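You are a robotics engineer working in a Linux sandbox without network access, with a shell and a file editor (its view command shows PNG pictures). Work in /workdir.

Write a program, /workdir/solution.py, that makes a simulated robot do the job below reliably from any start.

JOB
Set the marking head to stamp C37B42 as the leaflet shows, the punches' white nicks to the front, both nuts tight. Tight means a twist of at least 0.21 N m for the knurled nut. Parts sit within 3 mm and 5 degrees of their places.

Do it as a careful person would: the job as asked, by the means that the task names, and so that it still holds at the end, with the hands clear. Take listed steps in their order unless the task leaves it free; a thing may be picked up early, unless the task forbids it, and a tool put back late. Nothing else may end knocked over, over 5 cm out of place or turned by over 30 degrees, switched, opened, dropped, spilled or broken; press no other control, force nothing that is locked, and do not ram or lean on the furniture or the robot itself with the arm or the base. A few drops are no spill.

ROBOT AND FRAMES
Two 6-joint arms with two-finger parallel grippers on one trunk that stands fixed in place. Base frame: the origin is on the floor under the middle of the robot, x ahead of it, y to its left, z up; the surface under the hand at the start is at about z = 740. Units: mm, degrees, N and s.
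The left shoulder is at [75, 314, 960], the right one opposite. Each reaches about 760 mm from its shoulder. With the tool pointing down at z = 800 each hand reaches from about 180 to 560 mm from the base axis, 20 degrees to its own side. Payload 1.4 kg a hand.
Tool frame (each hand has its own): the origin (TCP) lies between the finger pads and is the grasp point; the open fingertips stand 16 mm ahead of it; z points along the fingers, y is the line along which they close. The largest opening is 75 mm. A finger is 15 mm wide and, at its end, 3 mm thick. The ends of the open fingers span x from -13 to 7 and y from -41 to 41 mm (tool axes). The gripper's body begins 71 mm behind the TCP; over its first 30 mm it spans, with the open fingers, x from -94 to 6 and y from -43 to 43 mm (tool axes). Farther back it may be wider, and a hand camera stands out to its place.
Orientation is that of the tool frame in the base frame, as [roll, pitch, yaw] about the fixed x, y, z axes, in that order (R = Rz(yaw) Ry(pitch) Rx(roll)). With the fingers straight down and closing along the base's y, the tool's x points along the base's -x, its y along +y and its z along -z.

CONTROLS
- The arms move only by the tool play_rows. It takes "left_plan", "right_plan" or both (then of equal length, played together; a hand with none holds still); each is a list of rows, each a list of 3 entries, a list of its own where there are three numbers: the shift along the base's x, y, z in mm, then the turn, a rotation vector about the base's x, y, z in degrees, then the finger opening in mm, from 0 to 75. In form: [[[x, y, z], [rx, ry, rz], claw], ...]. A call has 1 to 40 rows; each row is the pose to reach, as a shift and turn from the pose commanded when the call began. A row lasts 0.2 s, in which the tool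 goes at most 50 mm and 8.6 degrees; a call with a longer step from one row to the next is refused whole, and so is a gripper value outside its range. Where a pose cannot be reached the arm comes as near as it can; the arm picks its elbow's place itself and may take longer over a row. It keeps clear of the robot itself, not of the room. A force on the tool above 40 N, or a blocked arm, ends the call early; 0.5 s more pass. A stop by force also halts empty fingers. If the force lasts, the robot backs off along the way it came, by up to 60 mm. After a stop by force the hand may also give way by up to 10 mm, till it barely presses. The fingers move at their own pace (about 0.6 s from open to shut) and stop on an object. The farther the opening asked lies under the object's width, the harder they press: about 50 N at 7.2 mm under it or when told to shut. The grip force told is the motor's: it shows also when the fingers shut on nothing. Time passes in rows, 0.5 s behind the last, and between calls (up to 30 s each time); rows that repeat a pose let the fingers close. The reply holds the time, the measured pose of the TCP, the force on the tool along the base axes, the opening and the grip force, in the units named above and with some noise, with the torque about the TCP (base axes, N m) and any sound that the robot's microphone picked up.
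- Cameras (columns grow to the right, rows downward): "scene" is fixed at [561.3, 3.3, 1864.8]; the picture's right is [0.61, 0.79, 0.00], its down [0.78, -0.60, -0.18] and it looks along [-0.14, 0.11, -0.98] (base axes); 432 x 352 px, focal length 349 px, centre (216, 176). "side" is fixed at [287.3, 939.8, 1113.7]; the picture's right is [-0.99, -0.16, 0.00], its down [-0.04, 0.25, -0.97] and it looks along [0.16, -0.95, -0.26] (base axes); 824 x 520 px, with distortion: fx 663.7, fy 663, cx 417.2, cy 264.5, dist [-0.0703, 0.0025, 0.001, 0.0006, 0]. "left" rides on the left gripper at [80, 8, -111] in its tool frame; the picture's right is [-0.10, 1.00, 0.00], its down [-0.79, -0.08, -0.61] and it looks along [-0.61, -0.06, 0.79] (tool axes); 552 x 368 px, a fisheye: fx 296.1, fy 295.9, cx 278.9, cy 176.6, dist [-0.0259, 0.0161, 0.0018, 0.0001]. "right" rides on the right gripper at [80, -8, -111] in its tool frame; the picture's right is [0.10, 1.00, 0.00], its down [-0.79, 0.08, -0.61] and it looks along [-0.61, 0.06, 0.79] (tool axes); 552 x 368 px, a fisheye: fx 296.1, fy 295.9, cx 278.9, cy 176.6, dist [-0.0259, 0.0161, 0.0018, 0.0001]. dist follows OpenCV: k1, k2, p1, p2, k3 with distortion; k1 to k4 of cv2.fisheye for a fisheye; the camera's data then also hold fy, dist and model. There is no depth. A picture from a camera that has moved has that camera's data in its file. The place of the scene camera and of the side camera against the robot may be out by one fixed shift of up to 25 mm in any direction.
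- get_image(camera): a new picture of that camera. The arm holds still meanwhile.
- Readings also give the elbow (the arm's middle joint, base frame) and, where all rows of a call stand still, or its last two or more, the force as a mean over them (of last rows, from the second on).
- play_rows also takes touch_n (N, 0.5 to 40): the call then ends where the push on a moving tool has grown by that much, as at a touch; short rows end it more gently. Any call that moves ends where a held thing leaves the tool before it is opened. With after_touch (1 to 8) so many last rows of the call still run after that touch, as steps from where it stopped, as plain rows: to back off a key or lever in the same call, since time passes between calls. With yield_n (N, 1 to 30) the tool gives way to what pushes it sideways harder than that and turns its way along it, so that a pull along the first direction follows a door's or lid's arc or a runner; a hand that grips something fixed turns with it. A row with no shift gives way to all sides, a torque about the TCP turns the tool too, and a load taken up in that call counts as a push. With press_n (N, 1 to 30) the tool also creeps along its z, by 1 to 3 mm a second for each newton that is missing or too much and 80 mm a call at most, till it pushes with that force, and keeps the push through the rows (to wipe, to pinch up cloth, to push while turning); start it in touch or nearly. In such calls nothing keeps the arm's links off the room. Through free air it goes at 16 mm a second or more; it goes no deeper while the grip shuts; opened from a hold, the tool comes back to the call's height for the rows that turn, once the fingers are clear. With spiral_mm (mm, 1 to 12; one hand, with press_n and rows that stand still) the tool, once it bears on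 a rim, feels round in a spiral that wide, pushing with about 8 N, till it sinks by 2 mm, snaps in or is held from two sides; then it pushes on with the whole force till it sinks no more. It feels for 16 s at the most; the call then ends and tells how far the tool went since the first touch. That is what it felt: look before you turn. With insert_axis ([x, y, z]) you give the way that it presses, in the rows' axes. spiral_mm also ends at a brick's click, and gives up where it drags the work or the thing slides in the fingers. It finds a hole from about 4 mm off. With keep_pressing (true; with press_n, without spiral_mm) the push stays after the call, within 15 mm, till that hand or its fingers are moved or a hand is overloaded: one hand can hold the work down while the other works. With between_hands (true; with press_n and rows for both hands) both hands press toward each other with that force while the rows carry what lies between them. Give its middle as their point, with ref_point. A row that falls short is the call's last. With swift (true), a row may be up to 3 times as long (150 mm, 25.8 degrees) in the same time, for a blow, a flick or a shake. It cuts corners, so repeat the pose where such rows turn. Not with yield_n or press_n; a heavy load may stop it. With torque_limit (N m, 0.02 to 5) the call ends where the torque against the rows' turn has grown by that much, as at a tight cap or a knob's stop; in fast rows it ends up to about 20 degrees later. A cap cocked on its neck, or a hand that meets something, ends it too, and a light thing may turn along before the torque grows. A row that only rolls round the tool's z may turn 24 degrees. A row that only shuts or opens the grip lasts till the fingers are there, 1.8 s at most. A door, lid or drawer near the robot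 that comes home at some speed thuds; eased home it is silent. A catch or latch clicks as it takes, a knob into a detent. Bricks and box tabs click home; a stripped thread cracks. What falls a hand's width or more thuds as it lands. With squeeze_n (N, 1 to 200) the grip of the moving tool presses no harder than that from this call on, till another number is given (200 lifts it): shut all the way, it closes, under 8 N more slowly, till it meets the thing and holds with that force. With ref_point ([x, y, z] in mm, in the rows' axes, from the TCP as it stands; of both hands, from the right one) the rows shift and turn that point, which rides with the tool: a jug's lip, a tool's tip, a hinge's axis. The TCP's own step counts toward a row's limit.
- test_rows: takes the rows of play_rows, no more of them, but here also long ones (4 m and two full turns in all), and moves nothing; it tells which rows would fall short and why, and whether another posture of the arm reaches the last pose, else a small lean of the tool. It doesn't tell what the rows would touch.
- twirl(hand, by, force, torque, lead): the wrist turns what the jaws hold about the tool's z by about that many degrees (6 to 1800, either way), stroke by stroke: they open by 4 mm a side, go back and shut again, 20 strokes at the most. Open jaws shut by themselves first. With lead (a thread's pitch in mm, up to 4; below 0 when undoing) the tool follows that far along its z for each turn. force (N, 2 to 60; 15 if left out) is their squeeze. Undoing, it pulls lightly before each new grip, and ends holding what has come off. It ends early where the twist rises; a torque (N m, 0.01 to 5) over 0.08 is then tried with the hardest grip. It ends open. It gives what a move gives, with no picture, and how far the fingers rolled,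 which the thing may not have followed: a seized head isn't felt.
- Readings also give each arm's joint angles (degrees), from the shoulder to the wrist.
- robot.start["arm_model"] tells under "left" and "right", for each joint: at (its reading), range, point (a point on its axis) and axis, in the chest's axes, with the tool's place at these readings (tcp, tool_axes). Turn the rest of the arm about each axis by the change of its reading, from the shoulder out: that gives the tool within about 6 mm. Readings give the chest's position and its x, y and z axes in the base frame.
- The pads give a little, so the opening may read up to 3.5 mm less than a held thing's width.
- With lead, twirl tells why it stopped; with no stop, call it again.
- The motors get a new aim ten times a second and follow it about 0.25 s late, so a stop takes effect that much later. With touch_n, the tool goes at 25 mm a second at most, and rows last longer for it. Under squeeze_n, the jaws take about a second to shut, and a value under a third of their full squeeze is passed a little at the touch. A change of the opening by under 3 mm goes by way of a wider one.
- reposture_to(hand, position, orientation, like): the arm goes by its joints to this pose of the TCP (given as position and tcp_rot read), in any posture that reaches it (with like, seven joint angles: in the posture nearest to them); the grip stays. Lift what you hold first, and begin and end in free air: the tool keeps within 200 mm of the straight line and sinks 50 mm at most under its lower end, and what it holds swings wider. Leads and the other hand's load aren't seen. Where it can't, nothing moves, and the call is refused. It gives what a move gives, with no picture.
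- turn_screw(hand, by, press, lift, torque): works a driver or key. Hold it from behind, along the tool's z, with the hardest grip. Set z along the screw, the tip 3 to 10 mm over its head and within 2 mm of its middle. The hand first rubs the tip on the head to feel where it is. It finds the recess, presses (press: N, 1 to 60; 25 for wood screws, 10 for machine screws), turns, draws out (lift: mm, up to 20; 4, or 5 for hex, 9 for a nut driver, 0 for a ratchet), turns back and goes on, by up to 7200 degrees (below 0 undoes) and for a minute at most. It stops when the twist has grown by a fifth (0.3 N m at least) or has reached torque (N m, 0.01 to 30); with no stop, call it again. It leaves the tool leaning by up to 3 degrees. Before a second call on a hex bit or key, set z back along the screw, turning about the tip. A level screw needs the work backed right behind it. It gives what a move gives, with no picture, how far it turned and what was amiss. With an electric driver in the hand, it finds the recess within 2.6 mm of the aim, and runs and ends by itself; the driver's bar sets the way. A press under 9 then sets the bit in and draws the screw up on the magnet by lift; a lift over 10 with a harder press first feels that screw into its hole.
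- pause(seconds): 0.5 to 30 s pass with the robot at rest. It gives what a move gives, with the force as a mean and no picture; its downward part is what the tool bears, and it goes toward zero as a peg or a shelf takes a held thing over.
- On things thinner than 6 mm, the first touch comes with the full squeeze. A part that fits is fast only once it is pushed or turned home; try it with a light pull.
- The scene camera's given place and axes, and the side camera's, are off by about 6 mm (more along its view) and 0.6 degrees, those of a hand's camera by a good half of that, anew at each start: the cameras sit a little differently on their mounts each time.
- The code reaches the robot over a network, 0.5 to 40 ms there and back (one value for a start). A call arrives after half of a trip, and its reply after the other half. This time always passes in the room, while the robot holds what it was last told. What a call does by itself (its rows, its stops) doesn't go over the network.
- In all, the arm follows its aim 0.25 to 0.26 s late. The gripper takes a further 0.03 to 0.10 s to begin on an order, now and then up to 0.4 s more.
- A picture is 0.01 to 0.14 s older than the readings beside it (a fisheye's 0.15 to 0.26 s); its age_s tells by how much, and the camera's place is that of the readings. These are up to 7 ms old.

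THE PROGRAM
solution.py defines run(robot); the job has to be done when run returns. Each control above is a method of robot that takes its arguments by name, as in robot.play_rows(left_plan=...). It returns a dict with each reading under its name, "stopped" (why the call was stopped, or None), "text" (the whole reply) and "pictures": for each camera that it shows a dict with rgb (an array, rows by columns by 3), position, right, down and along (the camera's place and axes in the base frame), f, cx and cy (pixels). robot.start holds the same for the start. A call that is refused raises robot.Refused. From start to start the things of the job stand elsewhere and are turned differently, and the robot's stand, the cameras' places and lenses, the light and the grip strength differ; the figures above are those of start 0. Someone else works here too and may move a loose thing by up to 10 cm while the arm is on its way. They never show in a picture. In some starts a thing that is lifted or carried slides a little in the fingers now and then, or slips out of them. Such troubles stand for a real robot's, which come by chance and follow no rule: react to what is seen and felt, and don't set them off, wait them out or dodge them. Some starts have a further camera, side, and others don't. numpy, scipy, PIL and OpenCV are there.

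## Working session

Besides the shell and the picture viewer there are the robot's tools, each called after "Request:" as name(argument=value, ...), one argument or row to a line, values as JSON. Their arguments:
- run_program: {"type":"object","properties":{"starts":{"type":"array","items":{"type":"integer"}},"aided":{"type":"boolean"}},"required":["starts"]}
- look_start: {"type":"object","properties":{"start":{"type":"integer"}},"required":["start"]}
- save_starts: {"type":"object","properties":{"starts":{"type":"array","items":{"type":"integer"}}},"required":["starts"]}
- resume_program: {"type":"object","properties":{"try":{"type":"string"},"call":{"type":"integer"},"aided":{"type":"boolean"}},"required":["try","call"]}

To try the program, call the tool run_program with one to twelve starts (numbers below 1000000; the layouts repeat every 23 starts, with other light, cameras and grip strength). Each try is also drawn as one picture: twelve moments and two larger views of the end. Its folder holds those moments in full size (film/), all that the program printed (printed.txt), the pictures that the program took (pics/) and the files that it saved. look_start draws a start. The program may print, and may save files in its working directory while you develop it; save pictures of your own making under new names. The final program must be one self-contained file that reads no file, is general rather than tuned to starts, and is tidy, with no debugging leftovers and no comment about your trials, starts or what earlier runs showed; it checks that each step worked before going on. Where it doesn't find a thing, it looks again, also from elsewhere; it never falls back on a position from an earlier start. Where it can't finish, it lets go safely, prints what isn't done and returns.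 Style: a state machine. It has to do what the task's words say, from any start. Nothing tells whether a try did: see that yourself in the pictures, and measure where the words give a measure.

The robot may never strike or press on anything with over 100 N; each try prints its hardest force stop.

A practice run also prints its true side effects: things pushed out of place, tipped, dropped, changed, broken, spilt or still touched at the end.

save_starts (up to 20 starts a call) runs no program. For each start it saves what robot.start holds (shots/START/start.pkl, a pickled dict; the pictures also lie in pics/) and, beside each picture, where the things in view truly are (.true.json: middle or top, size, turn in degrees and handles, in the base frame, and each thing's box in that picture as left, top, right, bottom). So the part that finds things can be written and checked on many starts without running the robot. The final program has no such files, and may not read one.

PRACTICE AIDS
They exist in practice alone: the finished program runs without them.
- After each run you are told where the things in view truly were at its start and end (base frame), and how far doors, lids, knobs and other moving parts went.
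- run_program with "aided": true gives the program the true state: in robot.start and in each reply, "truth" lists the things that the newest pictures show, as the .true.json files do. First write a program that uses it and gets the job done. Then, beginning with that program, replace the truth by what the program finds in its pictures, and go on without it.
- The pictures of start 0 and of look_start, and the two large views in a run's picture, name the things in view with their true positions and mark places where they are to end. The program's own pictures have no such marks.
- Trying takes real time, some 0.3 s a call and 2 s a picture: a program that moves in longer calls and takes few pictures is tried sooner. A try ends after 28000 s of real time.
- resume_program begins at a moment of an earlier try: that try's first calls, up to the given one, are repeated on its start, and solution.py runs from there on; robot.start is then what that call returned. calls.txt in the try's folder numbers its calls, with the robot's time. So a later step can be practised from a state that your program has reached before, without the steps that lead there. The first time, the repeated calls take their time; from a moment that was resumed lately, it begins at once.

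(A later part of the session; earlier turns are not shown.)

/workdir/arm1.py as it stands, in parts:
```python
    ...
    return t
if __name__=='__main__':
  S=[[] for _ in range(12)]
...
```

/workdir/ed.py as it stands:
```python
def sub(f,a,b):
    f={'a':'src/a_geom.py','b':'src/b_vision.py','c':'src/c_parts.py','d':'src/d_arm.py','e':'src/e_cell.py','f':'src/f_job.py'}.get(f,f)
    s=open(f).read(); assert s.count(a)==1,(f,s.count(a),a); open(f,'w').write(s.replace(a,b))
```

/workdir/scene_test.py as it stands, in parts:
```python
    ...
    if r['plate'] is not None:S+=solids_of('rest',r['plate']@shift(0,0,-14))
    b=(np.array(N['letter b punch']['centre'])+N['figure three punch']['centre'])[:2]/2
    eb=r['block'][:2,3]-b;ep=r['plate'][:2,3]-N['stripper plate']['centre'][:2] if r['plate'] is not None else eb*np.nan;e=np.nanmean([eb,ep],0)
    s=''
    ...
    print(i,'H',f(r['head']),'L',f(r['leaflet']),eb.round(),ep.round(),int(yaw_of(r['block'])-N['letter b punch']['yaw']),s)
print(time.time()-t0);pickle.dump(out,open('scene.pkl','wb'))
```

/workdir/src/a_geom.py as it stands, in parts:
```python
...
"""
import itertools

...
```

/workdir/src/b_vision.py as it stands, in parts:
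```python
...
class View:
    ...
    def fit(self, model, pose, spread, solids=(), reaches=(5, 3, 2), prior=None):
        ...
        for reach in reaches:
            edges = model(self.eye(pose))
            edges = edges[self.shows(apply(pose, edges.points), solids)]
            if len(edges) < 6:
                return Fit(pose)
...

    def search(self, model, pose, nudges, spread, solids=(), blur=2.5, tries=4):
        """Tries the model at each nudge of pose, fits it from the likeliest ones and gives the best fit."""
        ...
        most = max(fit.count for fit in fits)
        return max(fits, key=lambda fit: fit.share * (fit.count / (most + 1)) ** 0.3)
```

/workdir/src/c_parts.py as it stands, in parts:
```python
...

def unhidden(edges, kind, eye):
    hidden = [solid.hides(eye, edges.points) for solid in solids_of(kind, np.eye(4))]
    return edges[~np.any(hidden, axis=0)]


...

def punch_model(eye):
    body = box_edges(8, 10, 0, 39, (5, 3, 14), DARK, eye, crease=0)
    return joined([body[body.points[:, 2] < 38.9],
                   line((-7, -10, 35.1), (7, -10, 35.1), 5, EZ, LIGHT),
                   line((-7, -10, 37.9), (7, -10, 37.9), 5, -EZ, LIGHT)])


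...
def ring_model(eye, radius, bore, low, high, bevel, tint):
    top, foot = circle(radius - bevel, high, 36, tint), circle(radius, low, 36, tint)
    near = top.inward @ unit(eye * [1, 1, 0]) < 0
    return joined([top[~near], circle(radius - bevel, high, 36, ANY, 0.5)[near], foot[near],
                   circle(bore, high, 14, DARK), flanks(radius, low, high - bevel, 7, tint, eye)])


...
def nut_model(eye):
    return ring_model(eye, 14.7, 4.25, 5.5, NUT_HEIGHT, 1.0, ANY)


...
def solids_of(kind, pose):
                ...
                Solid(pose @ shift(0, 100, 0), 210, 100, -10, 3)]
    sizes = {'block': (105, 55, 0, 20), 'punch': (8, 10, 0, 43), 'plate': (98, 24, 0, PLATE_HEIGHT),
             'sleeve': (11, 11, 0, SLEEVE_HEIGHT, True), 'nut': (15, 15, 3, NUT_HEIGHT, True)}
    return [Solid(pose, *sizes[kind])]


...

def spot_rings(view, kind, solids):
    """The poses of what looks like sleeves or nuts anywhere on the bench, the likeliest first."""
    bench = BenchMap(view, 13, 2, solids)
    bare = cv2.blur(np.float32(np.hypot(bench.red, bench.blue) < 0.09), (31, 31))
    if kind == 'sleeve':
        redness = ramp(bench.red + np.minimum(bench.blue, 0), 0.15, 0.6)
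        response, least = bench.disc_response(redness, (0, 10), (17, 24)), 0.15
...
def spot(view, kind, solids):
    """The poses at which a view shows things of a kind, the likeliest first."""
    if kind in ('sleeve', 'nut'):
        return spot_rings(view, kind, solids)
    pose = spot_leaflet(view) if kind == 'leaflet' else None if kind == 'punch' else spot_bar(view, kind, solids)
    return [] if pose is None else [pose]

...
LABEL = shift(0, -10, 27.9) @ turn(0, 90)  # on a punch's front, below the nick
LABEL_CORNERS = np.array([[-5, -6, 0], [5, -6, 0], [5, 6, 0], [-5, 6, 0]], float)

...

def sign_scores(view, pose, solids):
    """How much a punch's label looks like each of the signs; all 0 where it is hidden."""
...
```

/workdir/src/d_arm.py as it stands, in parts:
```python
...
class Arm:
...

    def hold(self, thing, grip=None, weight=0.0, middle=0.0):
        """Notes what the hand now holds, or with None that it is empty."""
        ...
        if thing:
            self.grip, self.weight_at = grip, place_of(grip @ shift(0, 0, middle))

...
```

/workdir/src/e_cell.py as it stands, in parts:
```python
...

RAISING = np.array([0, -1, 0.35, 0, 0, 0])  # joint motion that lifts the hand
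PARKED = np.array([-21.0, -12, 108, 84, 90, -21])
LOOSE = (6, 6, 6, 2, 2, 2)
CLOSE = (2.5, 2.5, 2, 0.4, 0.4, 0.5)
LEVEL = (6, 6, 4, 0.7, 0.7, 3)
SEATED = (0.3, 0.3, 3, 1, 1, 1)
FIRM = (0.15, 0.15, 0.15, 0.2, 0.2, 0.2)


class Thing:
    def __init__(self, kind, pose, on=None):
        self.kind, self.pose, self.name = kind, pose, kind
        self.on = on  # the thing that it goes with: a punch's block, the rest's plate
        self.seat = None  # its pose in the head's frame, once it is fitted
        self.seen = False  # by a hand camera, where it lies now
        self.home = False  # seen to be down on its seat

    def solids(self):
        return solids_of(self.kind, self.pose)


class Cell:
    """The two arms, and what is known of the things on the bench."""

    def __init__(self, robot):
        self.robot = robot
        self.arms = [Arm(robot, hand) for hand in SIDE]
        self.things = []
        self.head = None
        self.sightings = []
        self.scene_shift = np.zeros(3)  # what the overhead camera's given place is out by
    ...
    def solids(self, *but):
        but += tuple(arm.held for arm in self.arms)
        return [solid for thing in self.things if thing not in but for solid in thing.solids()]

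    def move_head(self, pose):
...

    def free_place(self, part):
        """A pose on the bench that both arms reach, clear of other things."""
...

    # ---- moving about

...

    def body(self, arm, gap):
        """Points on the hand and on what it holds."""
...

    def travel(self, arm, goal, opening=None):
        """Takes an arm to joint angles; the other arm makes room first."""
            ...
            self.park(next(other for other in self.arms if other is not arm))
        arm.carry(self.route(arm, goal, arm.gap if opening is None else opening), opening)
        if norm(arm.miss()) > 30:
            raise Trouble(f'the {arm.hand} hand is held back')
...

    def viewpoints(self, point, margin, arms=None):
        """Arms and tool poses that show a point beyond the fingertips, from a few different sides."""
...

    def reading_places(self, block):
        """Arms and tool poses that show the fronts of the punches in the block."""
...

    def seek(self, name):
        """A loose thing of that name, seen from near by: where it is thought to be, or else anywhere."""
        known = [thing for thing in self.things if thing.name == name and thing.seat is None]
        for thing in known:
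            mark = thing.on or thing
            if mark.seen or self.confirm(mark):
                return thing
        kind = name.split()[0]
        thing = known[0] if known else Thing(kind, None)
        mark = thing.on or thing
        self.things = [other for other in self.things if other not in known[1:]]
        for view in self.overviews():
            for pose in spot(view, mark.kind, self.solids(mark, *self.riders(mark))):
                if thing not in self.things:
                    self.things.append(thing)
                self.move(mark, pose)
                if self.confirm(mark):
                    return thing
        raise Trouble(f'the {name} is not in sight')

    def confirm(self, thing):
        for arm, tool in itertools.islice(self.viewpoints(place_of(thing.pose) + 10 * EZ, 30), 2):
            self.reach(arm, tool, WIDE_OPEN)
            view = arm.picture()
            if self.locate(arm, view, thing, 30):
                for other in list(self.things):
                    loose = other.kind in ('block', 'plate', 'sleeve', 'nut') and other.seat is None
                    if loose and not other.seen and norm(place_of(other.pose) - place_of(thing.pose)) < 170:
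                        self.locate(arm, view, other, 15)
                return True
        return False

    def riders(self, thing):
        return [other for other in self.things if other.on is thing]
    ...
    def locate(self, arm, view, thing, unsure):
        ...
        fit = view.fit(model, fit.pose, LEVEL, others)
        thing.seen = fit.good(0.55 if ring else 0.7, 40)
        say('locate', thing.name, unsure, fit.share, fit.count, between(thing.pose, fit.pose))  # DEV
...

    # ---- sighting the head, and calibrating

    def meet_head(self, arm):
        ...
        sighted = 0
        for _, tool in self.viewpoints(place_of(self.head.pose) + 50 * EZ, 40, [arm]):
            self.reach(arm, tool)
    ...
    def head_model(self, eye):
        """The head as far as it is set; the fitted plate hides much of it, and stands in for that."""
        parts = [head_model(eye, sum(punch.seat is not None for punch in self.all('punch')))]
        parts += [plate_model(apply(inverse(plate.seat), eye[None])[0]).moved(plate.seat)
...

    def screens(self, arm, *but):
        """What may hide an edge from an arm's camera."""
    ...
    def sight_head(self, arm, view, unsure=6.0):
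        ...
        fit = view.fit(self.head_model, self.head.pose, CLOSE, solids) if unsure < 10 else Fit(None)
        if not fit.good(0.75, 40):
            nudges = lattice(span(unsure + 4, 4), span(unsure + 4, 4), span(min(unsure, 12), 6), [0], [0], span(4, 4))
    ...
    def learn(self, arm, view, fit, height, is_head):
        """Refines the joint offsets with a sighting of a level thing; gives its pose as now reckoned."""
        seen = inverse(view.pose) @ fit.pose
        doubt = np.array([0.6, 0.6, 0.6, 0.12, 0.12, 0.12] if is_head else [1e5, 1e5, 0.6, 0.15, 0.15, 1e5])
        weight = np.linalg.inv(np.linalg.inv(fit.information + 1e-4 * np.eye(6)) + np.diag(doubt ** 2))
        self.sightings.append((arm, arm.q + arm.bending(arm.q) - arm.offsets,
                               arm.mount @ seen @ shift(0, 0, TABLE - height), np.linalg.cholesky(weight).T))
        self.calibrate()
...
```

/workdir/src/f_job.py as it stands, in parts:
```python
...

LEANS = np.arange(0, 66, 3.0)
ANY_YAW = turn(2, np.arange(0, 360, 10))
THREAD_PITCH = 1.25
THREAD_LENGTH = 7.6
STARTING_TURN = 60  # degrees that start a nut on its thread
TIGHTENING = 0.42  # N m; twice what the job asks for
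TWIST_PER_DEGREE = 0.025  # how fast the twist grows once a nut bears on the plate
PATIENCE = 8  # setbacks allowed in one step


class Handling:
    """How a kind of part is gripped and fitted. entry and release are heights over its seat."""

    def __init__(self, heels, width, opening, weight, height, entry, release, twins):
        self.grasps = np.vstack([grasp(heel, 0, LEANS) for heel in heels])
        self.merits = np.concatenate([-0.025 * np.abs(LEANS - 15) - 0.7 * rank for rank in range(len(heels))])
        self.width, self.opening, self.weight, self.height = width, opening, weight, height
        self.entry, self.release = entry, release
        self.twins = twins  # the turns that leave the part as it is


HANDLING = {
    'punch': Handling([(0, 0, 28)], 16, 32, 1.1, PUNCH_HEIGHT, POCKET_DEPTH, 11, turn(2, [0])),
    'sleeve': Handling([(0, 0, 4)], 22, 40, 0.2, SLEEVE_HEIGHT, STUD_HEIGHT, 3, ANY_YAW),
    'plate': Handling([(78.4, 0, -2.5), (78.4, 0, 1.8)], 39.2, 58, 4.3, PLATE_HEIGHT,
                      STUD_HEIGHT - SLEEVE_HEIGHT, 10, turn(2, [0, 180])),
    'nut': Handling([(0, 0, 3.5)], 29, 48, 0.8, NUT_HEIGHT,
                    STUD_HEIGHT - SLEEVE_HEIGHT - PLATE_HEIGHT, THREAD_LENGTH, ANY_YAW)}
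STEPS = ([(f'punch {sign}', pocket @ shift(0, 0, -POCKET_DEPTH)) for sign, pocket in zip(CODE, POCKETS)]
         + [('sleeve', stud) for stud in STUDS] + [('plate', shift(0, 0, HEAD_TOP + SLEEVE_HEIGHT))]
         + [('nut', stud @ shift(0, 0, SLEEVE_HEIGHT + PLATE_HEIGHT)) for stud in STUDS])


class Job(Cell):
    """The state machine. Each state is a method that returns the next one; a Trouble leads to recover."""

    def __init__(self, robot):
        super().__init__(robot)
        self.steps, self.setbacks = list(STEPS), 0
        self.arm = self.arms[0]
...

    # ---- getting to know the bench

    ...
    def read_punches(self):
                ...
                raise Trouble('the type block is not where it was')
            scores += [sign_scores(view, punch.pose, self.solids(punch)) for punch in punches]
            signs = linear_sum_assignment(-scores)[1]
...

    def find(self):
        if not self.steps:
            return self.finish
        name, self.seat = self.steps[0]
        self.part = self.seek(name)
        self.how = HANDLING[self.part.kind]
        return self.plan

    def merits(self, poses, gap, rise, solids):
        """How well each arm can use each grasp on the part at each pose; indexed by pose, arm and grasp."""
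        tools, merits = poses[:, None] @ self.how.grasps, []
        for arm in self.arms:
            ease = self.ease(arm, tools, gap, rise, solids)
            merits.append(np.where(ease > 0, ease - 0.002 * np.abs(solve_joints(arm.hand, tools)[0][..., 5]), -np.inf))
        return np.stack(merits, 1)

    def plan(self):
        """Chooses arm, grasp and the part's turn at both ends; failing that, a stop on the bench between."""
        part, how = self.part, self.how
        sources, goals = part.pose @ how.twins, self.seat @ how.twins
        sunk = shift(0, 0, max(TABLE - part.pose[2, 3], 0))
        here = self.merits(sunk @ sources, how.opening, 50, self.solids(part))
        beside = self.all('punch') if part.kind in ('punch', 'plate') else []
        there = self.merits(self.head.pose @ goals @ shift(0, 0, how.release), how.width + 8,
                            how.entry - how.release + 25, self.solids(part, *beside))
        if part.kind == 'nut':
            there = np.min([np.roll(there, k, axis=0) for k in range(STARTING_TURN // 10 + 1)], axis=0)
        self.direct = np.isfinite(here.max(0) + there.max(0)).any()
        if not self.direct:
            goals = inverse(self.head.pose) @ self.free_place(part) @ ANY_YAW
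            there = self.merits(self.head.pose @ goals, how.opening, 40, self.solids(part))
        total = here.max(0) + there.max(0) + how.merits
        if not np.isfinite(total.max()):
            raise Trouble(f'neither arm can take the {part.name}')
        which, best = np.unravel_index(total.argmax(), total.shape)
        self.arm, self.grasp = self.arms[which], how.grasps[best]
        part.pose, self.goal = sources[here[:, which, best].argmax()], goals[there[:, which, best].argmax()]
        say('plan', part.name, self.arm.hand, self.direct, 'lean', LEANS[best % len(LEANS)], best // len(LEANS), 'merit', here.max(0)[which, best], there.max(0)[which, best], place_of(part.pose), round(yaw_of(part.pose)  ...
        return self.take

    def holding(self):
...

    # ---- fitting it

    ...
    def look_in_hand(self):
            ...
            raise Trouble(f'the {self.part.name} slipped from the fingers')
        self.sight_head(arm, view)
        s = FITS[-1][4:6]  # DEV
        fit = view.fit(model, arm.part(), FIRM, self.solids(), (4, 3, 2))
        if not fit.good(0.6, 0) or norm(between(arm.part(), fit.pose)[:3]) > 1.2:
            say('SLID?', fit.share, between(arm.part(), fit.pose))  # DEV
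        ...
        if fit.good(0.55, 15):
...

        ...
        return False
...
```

```bash
cd /workdir && python - <<'E'
from ed import sub
import re
# ---------------- vision
sub('b',"""        edges = model(self.eye(pose))
        edges = edges[np.linspace(0, len(edges) - 1, min(len(edges), 130)).astype(int)]
""","""        edges = model(self.eye(pose))
        edges = edges[np.linspace(0, len(edges) - 1, min(len(edges), 160)).astype(int)]
""")
# ---------------- parts
sub('c','''def unhidden(edges, kind, eye):
    hidden = [solid.hides(eye, edges.points) for solid in solids_of(kind, np.eye(4))]
    return edges[~np.any(hidden, axis=0)]
''','''def unhidden(edges, kind, eye, pose=np.eye(4)):
    hidden = [solid.hides(eye, edges.points) for solid in solids_of(kind, pose)]
    return edges[~np.any(hidden, axis=0)]
''')
sub('c','''def punch_model(eye):
    body = box_edges(8, 10, 0, 39, (5, 3, 14), DARK, eye, crease=0)
    return joined([body[body.points[:, 2] < 38.9],
                   line((-7, -10, 35.1), (7, -10, 35.1), 5, EZ, LIGHT),
                   line((-7, -10, 37.9), (7, -10, 37.9), 5, -EZ, LIGHT)])
''','''def punch_outline(eye):
    return box_edges(8, 10, 0, 42, (6, 7, 14), DARK, eye, crease=0)


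def punch_model(eye):
    body = punch_outline(eye)
    nick = [line((-7, -10, z), (7, -10, z), 5, inward, LIGHT) for z, inward in ((35.4, EZ), (38.2, -EZ))]
    return joined([body[body.points[:, 2] < 39]] + (nick if unit(eye)[1] < -0.3 else []))
''')
sub('c','''    top, foot = circle(radius - bevel, high, 36, tint), circle(radius, low, 36, tint)
    near = top.inward @ unit(eye * [1, 1, 0]) < 0
    return joined([top[~near], circle(radius - bevel, high, 36, ANY, 0.5)[near], foot[near],
                   circle(bore, high, 14, DARK), flanks(radius, low, high - bevel, 7, tint, eye)])
''','''    parts = [flanks(radius, low, high - bevel, int(high - low) // 3 + 2, tint, eye)]
    for size, z, facing in ((radius - bevel, high, eye[2] > high), (radius, low, eye[2] < low)):
        rim = circle(size, z, 36, tint)
        near = rim.inward @ unit(eye * [1, 1, 0]) < 0
        parts += [rim[~near], circle(size, z, 36, ANY, 0.5)[near], circle(bore, z, 14, DARK)] if facing else [rim[near]]
    return joined(parts)
''')
sub('c','''    return ring_model(eye, 14.7, 4.25, 5.5, NUT_HEIGHT, 1.0, ANY)
''','''    knurl, collar = ring_model(eye, 14.7, 4.25, 5.8, NUT_HEIGHT, 1.0, ANY), ring_model(eye, 9, 4.25, 0, 5.8, 0, ANY)
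    return unhidden(joined([knurl, collar]), 'nut', eye)
''')
sub('c','''    sizes = {'block': (105, 55, 0, 20), 'punch': (8, 10, 0, 43), 'plate': (98, 24, 0, PLATE_HEIGHT),
             'sleeve': (11, 11, 0, SLEEVE_HEIGHT, True), 'nut': (15, 15, 3, NUT_HEIGHT, True)}
    return [Solid(pose, *sizes[kind])]
''','''    if kind == 'nut':
        return [Solid(pose, 14.7, 14.7, 5.8, NUT_HEIGHT, True), Solid(pose, 9, 9, 0, 7, True)]
    sizes = {'block': (105, 55, 0, 20), 'punch': (8, 10, 0, 43), 'plate': (98, 24, 0, PLATE_HEIGHT),
             'sleeve': (11, 11, 0, SLEEVE_HEIGHT, True)}
    return [Solid(pose, *sizes[kind])]


def corners_of(kind):
    around = [unit(lattice(span(1, 1), span(1, 1), [0])) + z * EZ for z in (-1, 1)]
    return np.vstack([apply(solid.pose, solid.half * (np.vstack(around) if solid.rounded else lattice(*[(-1, 1)] * 3)))
                      for solid in solids_of(kind, np.eye(4))])


def middle_of(kind, pose):
    return apply(pose, corners_of(kind)).mean(-2)


def rested(kind, pose):
    """The pose(s) shifted so that the part's middle lies over the origin, and its lowest point at z = 0."""
    offset = middle_of(kind, pose)
    offset[..., 2] = apply(pose, corners_of(kind))[..., 2].min(-1)
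    return shift(-offset) @ pose


def attitudes(kind):
    """The ways in which a fallen part may come to lie, as far as its outline tells them apart."""
    half, full = turn(2, np.arange(0, 180, 15)), turn(2, np.arange(0, 360, 20))
    return rested(kind, {'punch': np.vstack([half, half @ turn(0, 90), half @ turn(1, 90)]),
                         'sleeve': np.vstack([turn(0, [0]), half @ turn(0, 90)]),
                         'nut': np.vstack([turn(0, [0, 180]), full @ turn(0, 90)]),
                         'plate': turn(2, np.arange(0, 180, 5))}[kind])
''')
sub('c','''    if kind == 'sleeve':
        redness''','''    if kind == 'punch':
        response, least = bench.disc_response(ramp(-bench.light, 0.15, 0.9) * bench.seen, (0, 10), (30, 38)), 0.2
    elif kind == 'sleeve':
        redness''')
sub('c','''def spot_rings(view, kind, solids):
    """The poses of what looks like sleeves or nuts anywhere on the bench, the likeliest first."""''','''def spot_small(view, kind, solids):
    """The poses of what looks like punches, sleeves or nuts anywhere on the bench, the likeliest first."""''')
sub('c','''    if kind in ('sleeve', 'nut'):
        return spot_rings(view, kind, solids)
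    pose = spot_leaflet(view) if kind == 'leaflet' else None if kind == 'punch' else spot_bar(view, kind, solids)
''','''    if kind in ('punch', 'sleeve', 'nut'):
        return spot_small(view, kind, solids)
    pose = spot_leaflet(view) if kind == 'leaflet' else spot_bar(view, kind, solids)
''')
s=open('src/c_parts.py').read()
s=s[:s.index("def sign_scores(")]+'''def sign_scores(view, face, solids, signs=SIGNS):
    """How much a punch's face looks like each of the signs; all 0 where it is hidden."""
    slant = face[:3, 2] @ unit(place_of(view.pose) - place_of(face))
    if slant < 0.3 or not view.shows(apply(face, LABEL_CORNERS), solids).all():
        return np.zeros(len(signs))
    patch = view.flat(np.float32(view.rgb.min(2)), face, span(8, 0.5), -span(9, 0.5))
    bold = min(np.log(patch[6:-6, 6:-6] + 10).std() / 0.12, 1) + 0.01
    return bold * np.array([cv2.matchTemplate(patch, sign_template(sign), cv2.TM_CCOEFF_NORMED).max() for sign in signs])


def agreement(view, pose, sign, solids):
    """Above 0 where the visible faces of a punch at this pose bear the sign, below 0 where they don't."""
    scores = np.concatenate([sign_scores(view, pose @ face, solids, sign) for face in (LABEL, DIE)])
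    return (scores[scores != 0] - 0.48).sum()


'''
s=s.replace("""LABEL_CORNERS =""","""DIE = shift(0, 0, 42.8) @ np.diag([-1.05, 1.28, 1, 1])  # the mirrored, taller sign on its top
PUNCH_FLIPS = shift(0, 0, 21) @ np.array([np.eye(4), turn(0, 180), turn(1, 180), turn(2, 180)]) @ shift(0, 0, -21)
LABEL_CORNERS =""",1)
open('src/c_parts.py','w').write(s)
E
sed -i 's/spot_rings/spot_small/' scene_test.py
python - <<'E'
from re_ import *
import glob
good=[];bad=[];hand=[];hb=[]
for d in sorted(glob.glob('runs/01[78]_*')):
    r=d[5:];V=views(r)
    for n,name,lean,l in events(r,'stands'):
        if name[:5]!='punch' or (r=='018_start7' and name[-1]=='2'): continue
        v,F,h,g=V[n];H=[f for f in F if 'head' in f[1]][-1];v.pose=H[2];P=H[3]@STEPS[CODE.index(name[-1])][1]
        good.append([sign_scores(v,P@f,[],name[-1])[0] for f in (LABEL,DIE)]+[agreement(v,P,name[-1],[])])
        bad.append([agreement(v,P@shift(0,0,-z),name[-1],[]) for z in (4,6,10,20)]+[agreement(v,P@turn(2,180),name[-1],[])])
    for n,name,lean,l in events(r,'look'):
        if name[:5]!='punch' or (r=='018_start7' and name[-1]=='2'): continue
        v,F,h,g=V[n];P=[f for f in F if 'punch' in f[1]][0];v.pose=P[2];P=P[3]
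        hand.append([sign_scores(v,P@f,[],name[-1])[0] for f in (LABEL,DIE)]+[agreement(v,P@shift(0,0,-10),name[-1],[]),sign_scores(v,P@shift(0,0,-17)@LABEL,[],name[-1])[0]])
for a in(good,bad,hand): print(np.nanpercentile(np.where(np.array(a)==0,np.nan,a),[0,5,50,95,100],axis=0).T)
E
```

```text
[[0.69 0.7  0.89 0.97 0.98]
 [0.31 0.36 0.6  0.82 0.86]
 [0.14 0.24 0.48 0.83 0.86]]
[[-0.78 -0.56 -0.09  0.35  0.59]
 [-0.87 -0.7  -0.29 -0.16 -0.11]
 [-1.22 -0.95 -0.45 -0.24 -0.2 ]
 [-0.88 -0.73 -0.52 -0.03  0.15]
 [-0.48 -0.41 -0.04  0.08  0.12]]
[[ 0.67  0.68  0.9   0.98  0.98]
 [ 0.02  0.06  0.27  0.62  0.74]
 [-0.77 -0.67 -0.42 -0.17 -0.  ]
 [ 0.02  0.03  0.07  0.17  0.19]]
```

```bash
cd /workdir && python - <<'E'
from ed import sub
sub('c',"""    return (scores[scores != 0] - 0.48).sum()
""","""    return ((scores - [0.45, 0.25]) * [1, 0.5])[scores != 0].sum()
""")
s=open('src/e_cell.py').read()
def between_(s,a,b,new):
    i=s.index(a);j=s.index(b,i);return s[:i]+new+s[j:]
s=between_(s,"RAISING =","class Cell:",'''RAISING = np.array([0, -1, 0.35, 0, 0, 0])  # joint motion that lifts the hand
PARKED = np.array([-21.0, -12, 108, 84, 90, -21])
ROBOT_BASE = Solid(np.eye(4), 180, 450, 600, 860)
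# How far a fit may stray from what is expected: three shifts and three turns.
LOOSE = (6, 6, 6, 2, 2, 2)
CLOSE = (2.5, 2.5, 2, 0.4, 0.4, 0.5)
LEVEL = (6, 6, 3, 0.7, 0.7, 3)
FALLEN = (6, 6, 2, 6, 6, 8)
SEATED = (0.3, 0.3, 3, 1, 1, 1)
GRIPPED = (1, 1, 1, 1.5, 1.5, 1.5)
FIRM = (0.15, 0.15, 0.15, 0.2, 0.2, 0.2)


class Thing:
    def __init__(self, kind, pose, on=None):
        self.kind, self.pose, self.name = kind, pose, kind
        self.on = on  # the thing that it goes with: a punch's block, the rest's plate
        self.seen = False  # by a hand camera, where it lies now
        self.fallen = False  # it may lie in any attitude
        self.seat = None  # its pose in the head's frame, once it is fitted
        self.home = False  # seen to be down on its seat

    def solids(self):
        return solids_of(self.kind, self.pose)

    def middle(self):
        return middle_of(self.kind, self.pose)


''')
s=s.replace("""        return [solid for thing in self.things if thing not in but for solid in thing.solids()]
""","""        return [ROBOT_BASE] + [solid for thing in self.things if thing not in but for solid in thing.solids()]
""")
s=between_(s,"    def free_place(","    # ---- moving about",'''    def free_place(self, part, y):
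        """A pose on the bench near the robot, about that far to its left, clear of other things."""
        places = lattice(np.arange(330, 430, 10), y + span(200, 10), [TABLE + 10])
        free = np.min([solid.distance(places) for solid in self.solids(part)], axis=0)
        wanted = 130 if part.kind == 'plate' else 80
        best = places[(3 * np.minimum(free, wanted) - norm(places[:, :2] - [360, y])).argmax()]
        return shift(*best[:2], self.head.pose[2, 3])

''')
s=between_(s,"    def body(self","    def travel(",'''    def in_sight(self, arm, tools, part):
        """Whether the hand's camera has a free view of a part from the tool pose(s)."""
        eyes = place_of(tools @ arm.mount)
        marks = apply(part.pose, corners_of(part.kind))
        marks = marks[marks[:, 2] >= part.middle()[2]]
        near = [solid for solid in self.solids(part) if solid.distance(part.middle()) < 200]
        hidden = [np.any([solid.hides(mark, eyes.reshape(-1, 3)) for solid in near + [ROBOT_BASE]], axis=0)
                  for mark in marks]
        return np.mean(hidden, axis=0).reshape(eyes.shape[:-1]) < (0.2 if part.kind in ('sleeve', 'nut') else 0.6)

    def body(self, arm, gap):
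        """Points on the hand and on what it holds."""
        points = [hand_points(gap)]
        if arm.held:
            for solid in solids_of(arm.held.kind, arm.grip):
                points.append(apply(solid.pose, lattice(*(np.linspace(-h, h, int(h / 5) + 2) for h in solid.half))))
        return np.vstack(points)

    def route(self, arm, goal, opening):
        """Joint waypoints to the goal, lifted as far as is needed to pass everything."""
        body, solids = np.vstack([self.body(arm, arm.gap), hand_points(opening)]), self.solids()
        ends = arm.tool_at(np.array([arm.aim, goal]))
        at_ends = clearance(ends, body, solids)
        best, least = None, np.inf
        for up, down in sorted(itertools.product((0, 5, 10, 17), repeat=2), key=sum):
            path = [arm.aim, arm.aim + up * RAISING, goal + down * RAISING, goal]
            tools = arm.tool_at(np.vstack([np.linspace(a, b, int(np.abs(b - a).max() / 2.5) + 2)
                                           for a, b in zip(path, path[1:])]))
            wanted = np.minimum((at_ends - 2 + 0.2 * norm(place_of(tools)[:, None] - place_of(ends))).min(1), 28)
            free = clearance(tools, body, solids)
            lacking = max((wanted - free).max(), 0)
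            if lacking + 0.2 * (up + down) < least and free.min() >= min(at_ends.min() - 3, 8):
                best, least = path, lacking + 0.2 * (up + down)
                if lacking < 1:
                    break
        if best is None:
            raise Trouble(f'no free way for the {arm.hand} hand')
        return best

''')
s=between_(s,"        arm.carry(self.route(arm, goal, arm.gap","        if norm(arm.miss()) > 30:",'''        if opening is not None and clearance(arm.tool(), hand_points(opening), self.solids()) < 5:
            arm.carry([arm.aim, arm.aim + 4 * RAISING])
        arm.carry(self.route(arm, goal, arm.gap if opening is None else opening), opening)
''')
s=between_(s,"    def viewpoints(","    def reading_places(",'''    def viewpoints(self, thing, margin=30, arms=None):
        """Arms and tool poses that show a thing beyond the fingertips, from a few different sides."""
        yaw, lean, far = lattice(span(80, 10), np.arange(-10, 56, 5), (190, 220, 260, 320)).T
        aimed = [80, 0, -111] + far[:, None] * unit(np.array([-0.34, 0, 0.94]))
        tools = shift(thing.middle()) @ turn(2, yaw) @ turn(1, -lean) @ TOOL_DOWN @ shift(-aimed)
        options = []
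        for arm in arms or self.arms:
            cost = np.abs(lean) + 0.15 * (np.abs(yaw) + far) + 60 * ~self.in_sight(arm, tools, thing)
            cost -= 0.02 * SIDE[arm.hand] * thing.middle()[1]
            options += [(cost[i], i, arm) for i in np.flatnonzero(arm.room(tools) > 6)]
        body, solids, used = hand_points(WIDE_OPEN), self.solids(), []
        for _, i, arm in sorted(options, key=lambda option: option[:2]):
            if all(abs(yaw[i] - other) >= 30 for other in used) and clearance(tools[i], body, solids) > margin:
                used.append(yaw[i])
                yield arm, tools[i]

''')
s=between_(s,"    def seek(self, name):","    def riders(",'''    def seek(self, name):
        """A loose thing of that name, seen from near by: where it is thought to be, or else anywhere."""
        known = [thing for thing in self.things if thing.name == name and thing.seat is None]
        known.sort(key=lambda thing: (not thing.fallen, thing is not self.last_handled, thing.pose[1, 3]))
        for thing in known:
            if (not thing.fallen and (thing.on or thing).seen) or self.confirm(thing):
                return thing
        thing = known[0] if known else Thing(name, lying(name, 0, 0))
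        self.things = [other for other in self.things if other not in known] + [thing]
        mark = thing.on or thing
        last_known = mark.pose
        for view in self.overviews():
            for pose in spot(view, mark.kind, self.solids(mark, *self.riders(mark))):
                self.move(mark, pose)
                if self.confirm(thing):
                    return thing
        self.move(mark, last_known)
        raise Trouble(f'the {name} is not in sight')

    def confirm(self, thing):
        """Looks for a thing around its supposed place, and on the way for its neighbours."""
        for arm, tool in itertools.islice(self.viewpoints(thing), 3 if thing.fallen else 2):
            self.reach(arm, tool, WIDE_OPEN)
            view = arm.picture()
            if self.rummage(arm, view, thing) if thing.fallen else self.locate(arm, view, thing, 30):
                for other in self.things:
                    loose = other.kind in ('block', 'plate', 'sleeve', 'nut') and other.seat is None
                    if loose and not (other.seen or other.fallen) and norm(other.middle() - thing.middle()) < 170:
                        self.locate(arm, view, other, 15)
                return True
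        return False

''')
s=between_(s,"        thing.seen = fit.good(0.55 if ring","    # ---- sighting the head",'''        thing.seen = fit.good(0.55 if ring or thing.kind == 'punch' else 0.7, 25) and not self.taken(thing, fit.pose)
        say('locate', thing.name, unsure, fit.share, fit.count, between(thing.pose, fit.pose))  # DEV
        if thing.seen:
            if thing.kind == 'block':
                fit.pose = self.learn(arm, view, fit, False)
            self.move(thing, nudged(thing.pose, between(thing.pose, fit.pose) * [1, 1, 1, 0, 0, 1]))
        return thing.seen

    def taken(self, thing, poses):
        """Whether another thing of that kind is known to be at the pose(s)."""
        twins = [other.middle() for other in self.all(thing.kind)
                 if other is not thing and (other.seen or other.on or other.seat is not None)]
        return (norm(middle_of(thing.kind, poses)[..., None, :] - np.reshape(twins, (-1, 3))) < 14).any(-1)

    def rummage(self, arm, view, part):
        """Finds a fallen part in a hand's view: back in the block, or in any attitude on whatever is there."""
        if part.on and self.locate(arm, view, part.on, 15):
            evidence = agreement(view, part.pose, part.name[-1], self.solids(part))
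            say('in block', evidence)  # DEV
            if evidence >= 0:
                part.fallen = evidence == 0
                return not part.fallen
        self.lift_off(part)
        others, (x, y, _) = self.solids(part), part.middle()
        floor = shift(x, y, self.head.pose[2, 3] - 1)
        spots = lattice(span(72, 4), span(72, 4), [0], [0], [0], [0])
        nudges = [spots]
        for solid in others:
            height = solid.pose[2, 3] - floor[2, 3]
            if height < 100 and solid.half[0] > 5:
                under = solid.distance(apply(floor, spots[:, :3] + height * EZ)) < (25 if part.kind == 'plate' else 3)
                nudges.append(spots[under] + [0, 0, height + solid.half[2], 0, 0, 0])
        nudges, model = np.vstack(nudges), punch_outline if part.kind == 'punch' else MODELS[part.kind]
        fits = [view.search(model, pose, nudges[~self.taken(part, nudged(pose, nudges))], FALLEN, others, tries=3)
                for pose in floor @ attitudes(part.kind)]
        fits.append(view.fit(model, part.pose, FALLEN, others))
        fit = max(fits, key=lambda fit: (not self.taken(part, fit.pose)) * fit.share
                  * (fit.count / len(model(view.eye(fit.pose)))) ** 0.5)
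        part.seen = fit.good(0.72, 0.6 * len(model(view.eye(fit.pose)))) and not self.taken(part, fit.pose)
        if part.seen and part.kind == 'punch':
            evidence = [agreement(view, pose, part.name[-1], others) for pose in fit.pose @ PUNCH_FLIPS]
            say('flips', evidence)  # DEV
            part.seen, fit.pose = max(evidence) >= 0, fit.pose @ PUNCH_FLIPS[np.argmax(evidence)]
        say('rummage', part.name, part.seen, fit.share, fit.count, middle_of(part.kind, fit.pose), lean_of(fit.pose), yaw_of(fit.pose)); _note(view, model, fit, others)  # DEV
        if part.seen:
            part.pose, part.fallen = squared(part.kind, fit.pose), False
        return part.seen

''')
s=s.replace("self.viewpoints(place_of(self.head.pose) + 50 * EZ, 40, [arm])","self.viewpoints(self.head, 40, [arm])")
s=between_(s,"        parts = [head_model(eye, sum(","    def screens(",'''        edges = head_model(eye, sum(punch.seat is not None for punch in self.all('punch')))
        for plate in self.all('plate'):
            if plate.home:
                cover = plate_model(apply(inverse(plate.seat), eye[None])[0]).moved(plate.seat)
                edges = joined([unhidden(edges, 'plate', eye, plate.seat), cover])
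        return edges

''')
s=between_(s,"        if not fit.good(0.75, 40):","        seen = inverse(view.pose) @ fit.pose",'''        if not fit.good(0.8, 40):
            nudges = lattice(span(unsure + 6, 4), span(unsure + 6, 4), span(min(unsure, 12), 6), [0], [0], span(4, 4))
            found = view.search(self.head_model, self.head.pose, nudges, LOOSE, solids, blur=3, tries=6)
            fit = max(fit, view.fit(self.head_model, found.pose, LOOSE, solids), key=lambda fit: fit.share)
        if not fit.good(0.72 if unsure < 10 else 0.6, 40) or lean_of(fit.pose) > (2.5 if unsure < 10 else 12):
            say('NOHEAD', fit.share, fit.count, lean_of(fit.pose))  # DEV
            return False
        self.move_head(self.learn(arm, view, fit, True))
        return True

    def learn(self, arm, view, fit, is_head):
        """Refines the joint offsets with a sighting of a thing on the bench; gives its pose as now reckoned."""
''')
s=s.replace("""arm.q + arm.bending(arm.q) - arm.offsets,
                               arm.mount @ seen @ shift(0, 0, TABLE - height), np.linalg""","""arm.q + arm.bending(arm.q) - arm.offsets, arm.mount @ seen, np.linalg""")
s=s.replace("""        self.head = None
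""","""        self.head = self.last_handled = None
""")
open('src/e_cell.py','w').write(s)

sub('c','''def attitudes(kind):''','''def squared(kind, pose):
    """The pose laid flat on the side that is nearly down; a sleeve and the plate are alike both ways up."""
    if kind in ('sleeve', 'plate') and pose[2, 2] < 0:
        pose = pose @ shift(2 * middle_of(kind, np.eye(4))) @ turn(0, 180)
    if kind in ('sleeve', 'nut'):
        pose = pose @ turn(2, np.degrees(np.arctan2(pose[2, 1], pose[2, 0])))
    axis = np.abs(pose[2, :3]).argmax()
    tilt = np.degrees(np.cross(pose[:3, axis] * np.sign(pose[2, axis]), EZ))
    middle = shift(middle_of(kind, pose))
    return middle @ pose_of(np.r_[0, 0, 0, tilt]) @ inverse(middle) @ pose if norm(tilt) < (3 if kind == 'plate' else 12) else pose


def attitudes(kind):''')

s=open('src/f_job.py').read()
s=between_(s,"LEANS =","STEPS =",'''LEANS = np.arange(0, 66, 3.0)
ALL_LEANS = np.arange(-39, 61, 3.0)
ANY_YAW = turn(2, np.arange(0, 360, 10))
THREAD_PITCH = 1.25
THREAD_LENGTH = 7.6
STARTING_TURN = 60  # degrees that start a nut on its thread
TIGHTENING = 0.42  # N m; twice what the job asks for
TWIST_PER_DEGREE = 0.025  # how fast the twist grows once a nut bears on the plate
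PATIENCE = 12  # setbacks allowed in one step


class Handling:
    """How a kind of part is gripped and fitted."""

    def __init__(self, heels, width, play, weight, entry, release, twins, steepest, rights_itself):
        self.grasps = np.vstack([grasp(heel, 0, LEANS) for heel in heels])
        self.leans = np.tile(LEANS, len(heels))
        self.merits = -0.025 * np.abs(self.leans - 15) - 0.7 * (np.arange(len(self.leans)) // len(LEANS))
        self.width, self.play, self.weight = width, play, weight  # play: how much wider the fingers open
        self.entry, self.release = entry, release  # heights over the seat
        self.twins = twins  # the turns that leave the part as it is
        self.steepest = steepest  # the lean from which the camera's view gets poor
        self.rights_itself = rights_itself  # the tilt from which it falls back on its underside


HANDLING = {
    'punch': Handling([(0, 0, 28)], 16, 16, 1.1, POCKET_DEPTH, 11, turn(2, [0]), 57, 13),
    'sleeve': Handling([(0, 0, 4)], 22, 18, 0.2, STUD_HEIGHT, 3, ANY_YAW, 39, 35),
    'plate': Handling([(78.4, 0, -2.5), (78.4, 0, 1.8)], 39.2, 19, 4.3, STUD_HEIGHT - SLEEVE_HEIGHT, 10,
                      turn(2, [0, 180]), 48, 4),
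    'nut': Handling([(0, 0, 3.5)], 29, 19, 0.8, STUD_HEIGHT - SLEEVE_HEIGHT - PLATE_HEIGHT, THREAD_LENGTH,
                    ANY_YAW, 33, 30)}
''')
s=s.replace('''

class Job(Cell):''','''

def rough_grasps(part):
    """Grasps from above on a part as it lies, in its frame, and the width that each of them meets."""
    how, grasps, widths = HANDLING[part.kind], [], []
    if part.kind == 'plate':
        return np.vstack(how.twins[:, None] @ how.grasps), np.full(2 * len(how.grasps), how.width)
    for side in ANY_YAW[::9] if part.kind == 'punch' else ANY_YAW:
        closing = (part.pose @ side)[:3, 0]
        if abs(closing[2]) < (0.4 if part.kind == 'punch' else 0.09):
            frame, back = shift(part.middle()), unit(np.cross(EZ, closing))
            frame[:3, :3] = np.transpose([closing, back, np.cross(closing, back)])
            frame = inverse(part.pose) @ frame
            corners = apply(inverse(frame), corners_of(part.kind))
            low, high = corners[:, 2].min(), corners[:, 2].max()
            for heel in {max(z, low + 3.5) for z in (-6, high - 15)}:
                grasps.append(frame @ grasp((0, 0, heel), 0, ALL_LEANS))
                widths += [np.ptp(corners[:, 0]) if part.kind == 'punch' else how.width] * len(ALL_LEANS)
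    return np.reshape(grasps, (-1, 4, 4)), np.array(widths)


class Job(Cell):''',1)
s=between_(s,"        self.steps, self.setbacks =","    # ---- getting to know",'''        self.steps = list(STEPS)
        self.arm = self.arms[0]
        self.part = self.how = self.seat = None  # the step in hand
        self.grasp = self.width = None  # how the part is to be taken
        self.goal = None  # where it is to go in the head's frame; None for a stop on the bench
        self.stops = 0  # how often it was set down
        self.setbacks = []  # the tool's poses at which this step went wrong
        self.thread_left = 0.0

    def work(self, state):
        while state:
            try:
                state = state()
            except (Trouble, self.robot.Refused) as trouble:
                print(f'Setback: {trouble}.')
                self.setbacks.append(self.arm.tool())
                state = self.recover if len(self.setbacks) <= PATIENCE else self.give_up

''')
s=s.replace("sign_scores(view, punch.pose, self.solids(punch))","sign_scores(view, punch.pose @ LABEL, self.solids(punch))")
s=between_(s,"    def find(self):","    # ---- fitting it",'''    def find(self):
        if not self.steps:
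            return self.finish
        name, self.seat = self.steps[0]
        self.part = self.last_handled = self.seek(name)
        self.how = HANDLING[self.part.kind]
        return self.plan if lean_of(self.part.pose) < 25 else self.plan_detour

    def merits(self, tools, gap, rise, solids, to_see=None):
        """How well each arm can work at the tool poses; it shuns those that have led to a setback."""
        merits = []
        for arm in self.arms:
            ease = self.ease(arm, tools, gap, rise, solids)
            merit = np.where(ease > 0, ease - 0.002 * np.abs(solve_joints(arm.hand, tools)[0][..., 5]), -np.inf)
            merits.append(merit - 2 * ~self.in_sight(arm, tools, to_see) if to_see else merit)
        for failed in self.setbacks:
            alike = (tools[..., :3, :3] * failed[:3, :3]).sum((-1, -2)) > 2.97
            merits -= 0.3 * alike * (norm(place_of(tools) - place_of(failed)) < 70) + np.zeros_like(merits)
        return np.array(merits)

    def taking_merits(self, tools, width):
        part = self.part
        sunk = shift(0, 0, max(TABLE - apply(part.pose, corners_of(part.kind))[:, 2].min(), 0))
        return self.merits(sunk @ tools, width + self.how.play, 50, self.solids(part), None if part.on else part)

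    def fitting_merits(self, goals, grasps):
        how = self.how
        beside = self.all('punch') if self.part.kind in ('punch', 'plate') else []
        turns = turn(2, [0, -STARTING_TURN / 2, -STARTING_TURN] if self.part.kind == 'nut' else [0])
        tools = self.head.pose @ goals[:, None] @ turns[:, None, None] @ shift(0, 0, how.release) @ grasps
        return self.merits(tools, how.width + 8, how.entry - how.release + 25, self.solids(self.part, *beside)).min(1)

    def plan(self):
        """Chooses arm, grasp and the part's turn at both ends, if one grasp serves for both."""
        part, how = self.part, self.how
        sources, goals = part.pose @ how.twins, self.seat @ how.twins
        here = self.taking_merits(sources[:, None] @ how.grasps, how.width)
        there = self.fitting_merits(goals, how.grasps)
        total = np.where(how.leans <= how.steepest + 9 * self.stops, here.max(1) + there.max(1) + how.merits, -np.inf)
        if total.max() < -self.stops - 0.3 * len(self.setbacks):
            return self.plan_detour
        which, best = np.unravel_index(total.argmax(), total.shape)
        self.arm, self.grasp, self.width = self.arms[which], how.grasps[best], how.width
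        part.pose, self.goal = sources[here[which, :, best].argmax()], goals[there[which, :, best].argmax()]
        say('plan', part.name, self.arm.hand, 'direct', 'lean', how.leans[best], best // len(LEANS), 'merit', here.max(1)[which, best], there.max(1)[which, best], place_of(part.pose), round(yaw_of(part.pose) + 90), round(yaw_of(self.goal)))  # DEV
        return self.take

    def plan_detour(self):
        """Chooses a grasp that will do to set the part down in a better place, or a better way up."""
        part = self.part
        grasps, widths = rough_grasps(part)
        from_top = lean_of(grasps @ TOOL_DOWN)
        if part.kind == 'sleeve':
            from_top = np.minimum(from_top, 180 - from_top)
        merits = np.full((2, len(grasps)), -np.inf)
        for width in set(widths):
            merits[:, widths == width] = self.taking_merits(part.pose @ grasps[widths == width], width)
        merits -= (0.015 if lean_of(part.pose) < 25 else 0.12) * np.abs(from_top - 10)
        if self.stops > PATIENCE or not np.isfinite(merits).any():
            part.seen = False
            raise Trouble(f'neither arm can take the {part.name}')
        which, best = np.unravel_index(merits.argmax(), merits.shape)
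        self.arm, self.grasp, self.width, self.goal = self.arms[which], grasps[best], widths[best], None
        say('plan', part.name, self.arm.hand, 'detour', 'lean', ALL_LEANS[best % len(ALL_LEANS)], 'from top', from_top[best], 'merit', merits.max(), place_of(part.pose))  # DEV
        return self.take

    def holding(self):
        return abs(self.arm.gap - self.width + 1) < 3

    def keep_eye_on(self, unsure):
        """Finds the part anew on the way to it, unless it is screened from the camera."""
        arm, part = self.arm, self.part
        if part.on or self.in_sight(arm, arm.tool(), part):
            if not self.locate(arm, arm.picture(), part, unsure):
                raise Trouble(f'the {part.name} is not where it was')

    def take(self):
        """Closes in on the part, looking on the way, grips it and lifts it."""
        arm, part = self.arm, self.part
        self.reach(arm, shift(0, 0, 38) @ part.pose @ self.grasp, self.width + self.how.play)
        self.keep_eye_on(18)
        arm.settle(shift(0, 0, 24) @ part.pose @ self.grasp, 2.5, 6)
        for _ in range(3):
            arm.settle(part.pose @ self.grasp, 1.5, 1.5, tries=4)
            self.keep_eye_on(5)
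            error = between(inverse(self.grasp), inverse(arm.tool()) @ part.pose)
            if norm(error[:3]) < 3:
                break
        arm.set_fingers(0)
        say('take', FITS[-1][4:6], place_of(part.pose), 'error', error, 'gap', arm.gap)  # DEV
        if not self.holding():
            part.fallen = True
            raise Trouble(f'the fingers missed the {part.name}')
        grip = nudged(inverse(self.grasp), error * [1, 0, 1, 0, 1, 0])
        arm.hold(part, grip, self.how.weight, middle_of(part.kind, grip))
        arm.glide(shift(0, 0, 50) @ part.pose @ self.grasp, 5)
        self.lift_off(part)
        return self.put_aside if self.goal is None else self.bring

    def put_aside(self):
        """Sets the part down on the bench: upright and facing the robot, as far as this grip allows."""
        arm, part = self.arm, self.part
        turned = rested(part.kind, np.vstack(ANY_YAW[:, None] @ grasp((0, 0, 0), 0, ALL_LEANS)) @ arm.grip)
        places = np.array([self.free_place(part, y) for y in (0, 220 * SIDE[arm.hand])])
        poses = places[:, None] @ turned
        tilt, off = lean_of(poses), np.abs(yaw_of(inverse(self.head.pose) @ poses[..., None, :, :] @ self.how.twins)).min(-1)
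        if part.kind == 'sleeve':
            tilt = np.minimum(tilt, 180 - tilt)
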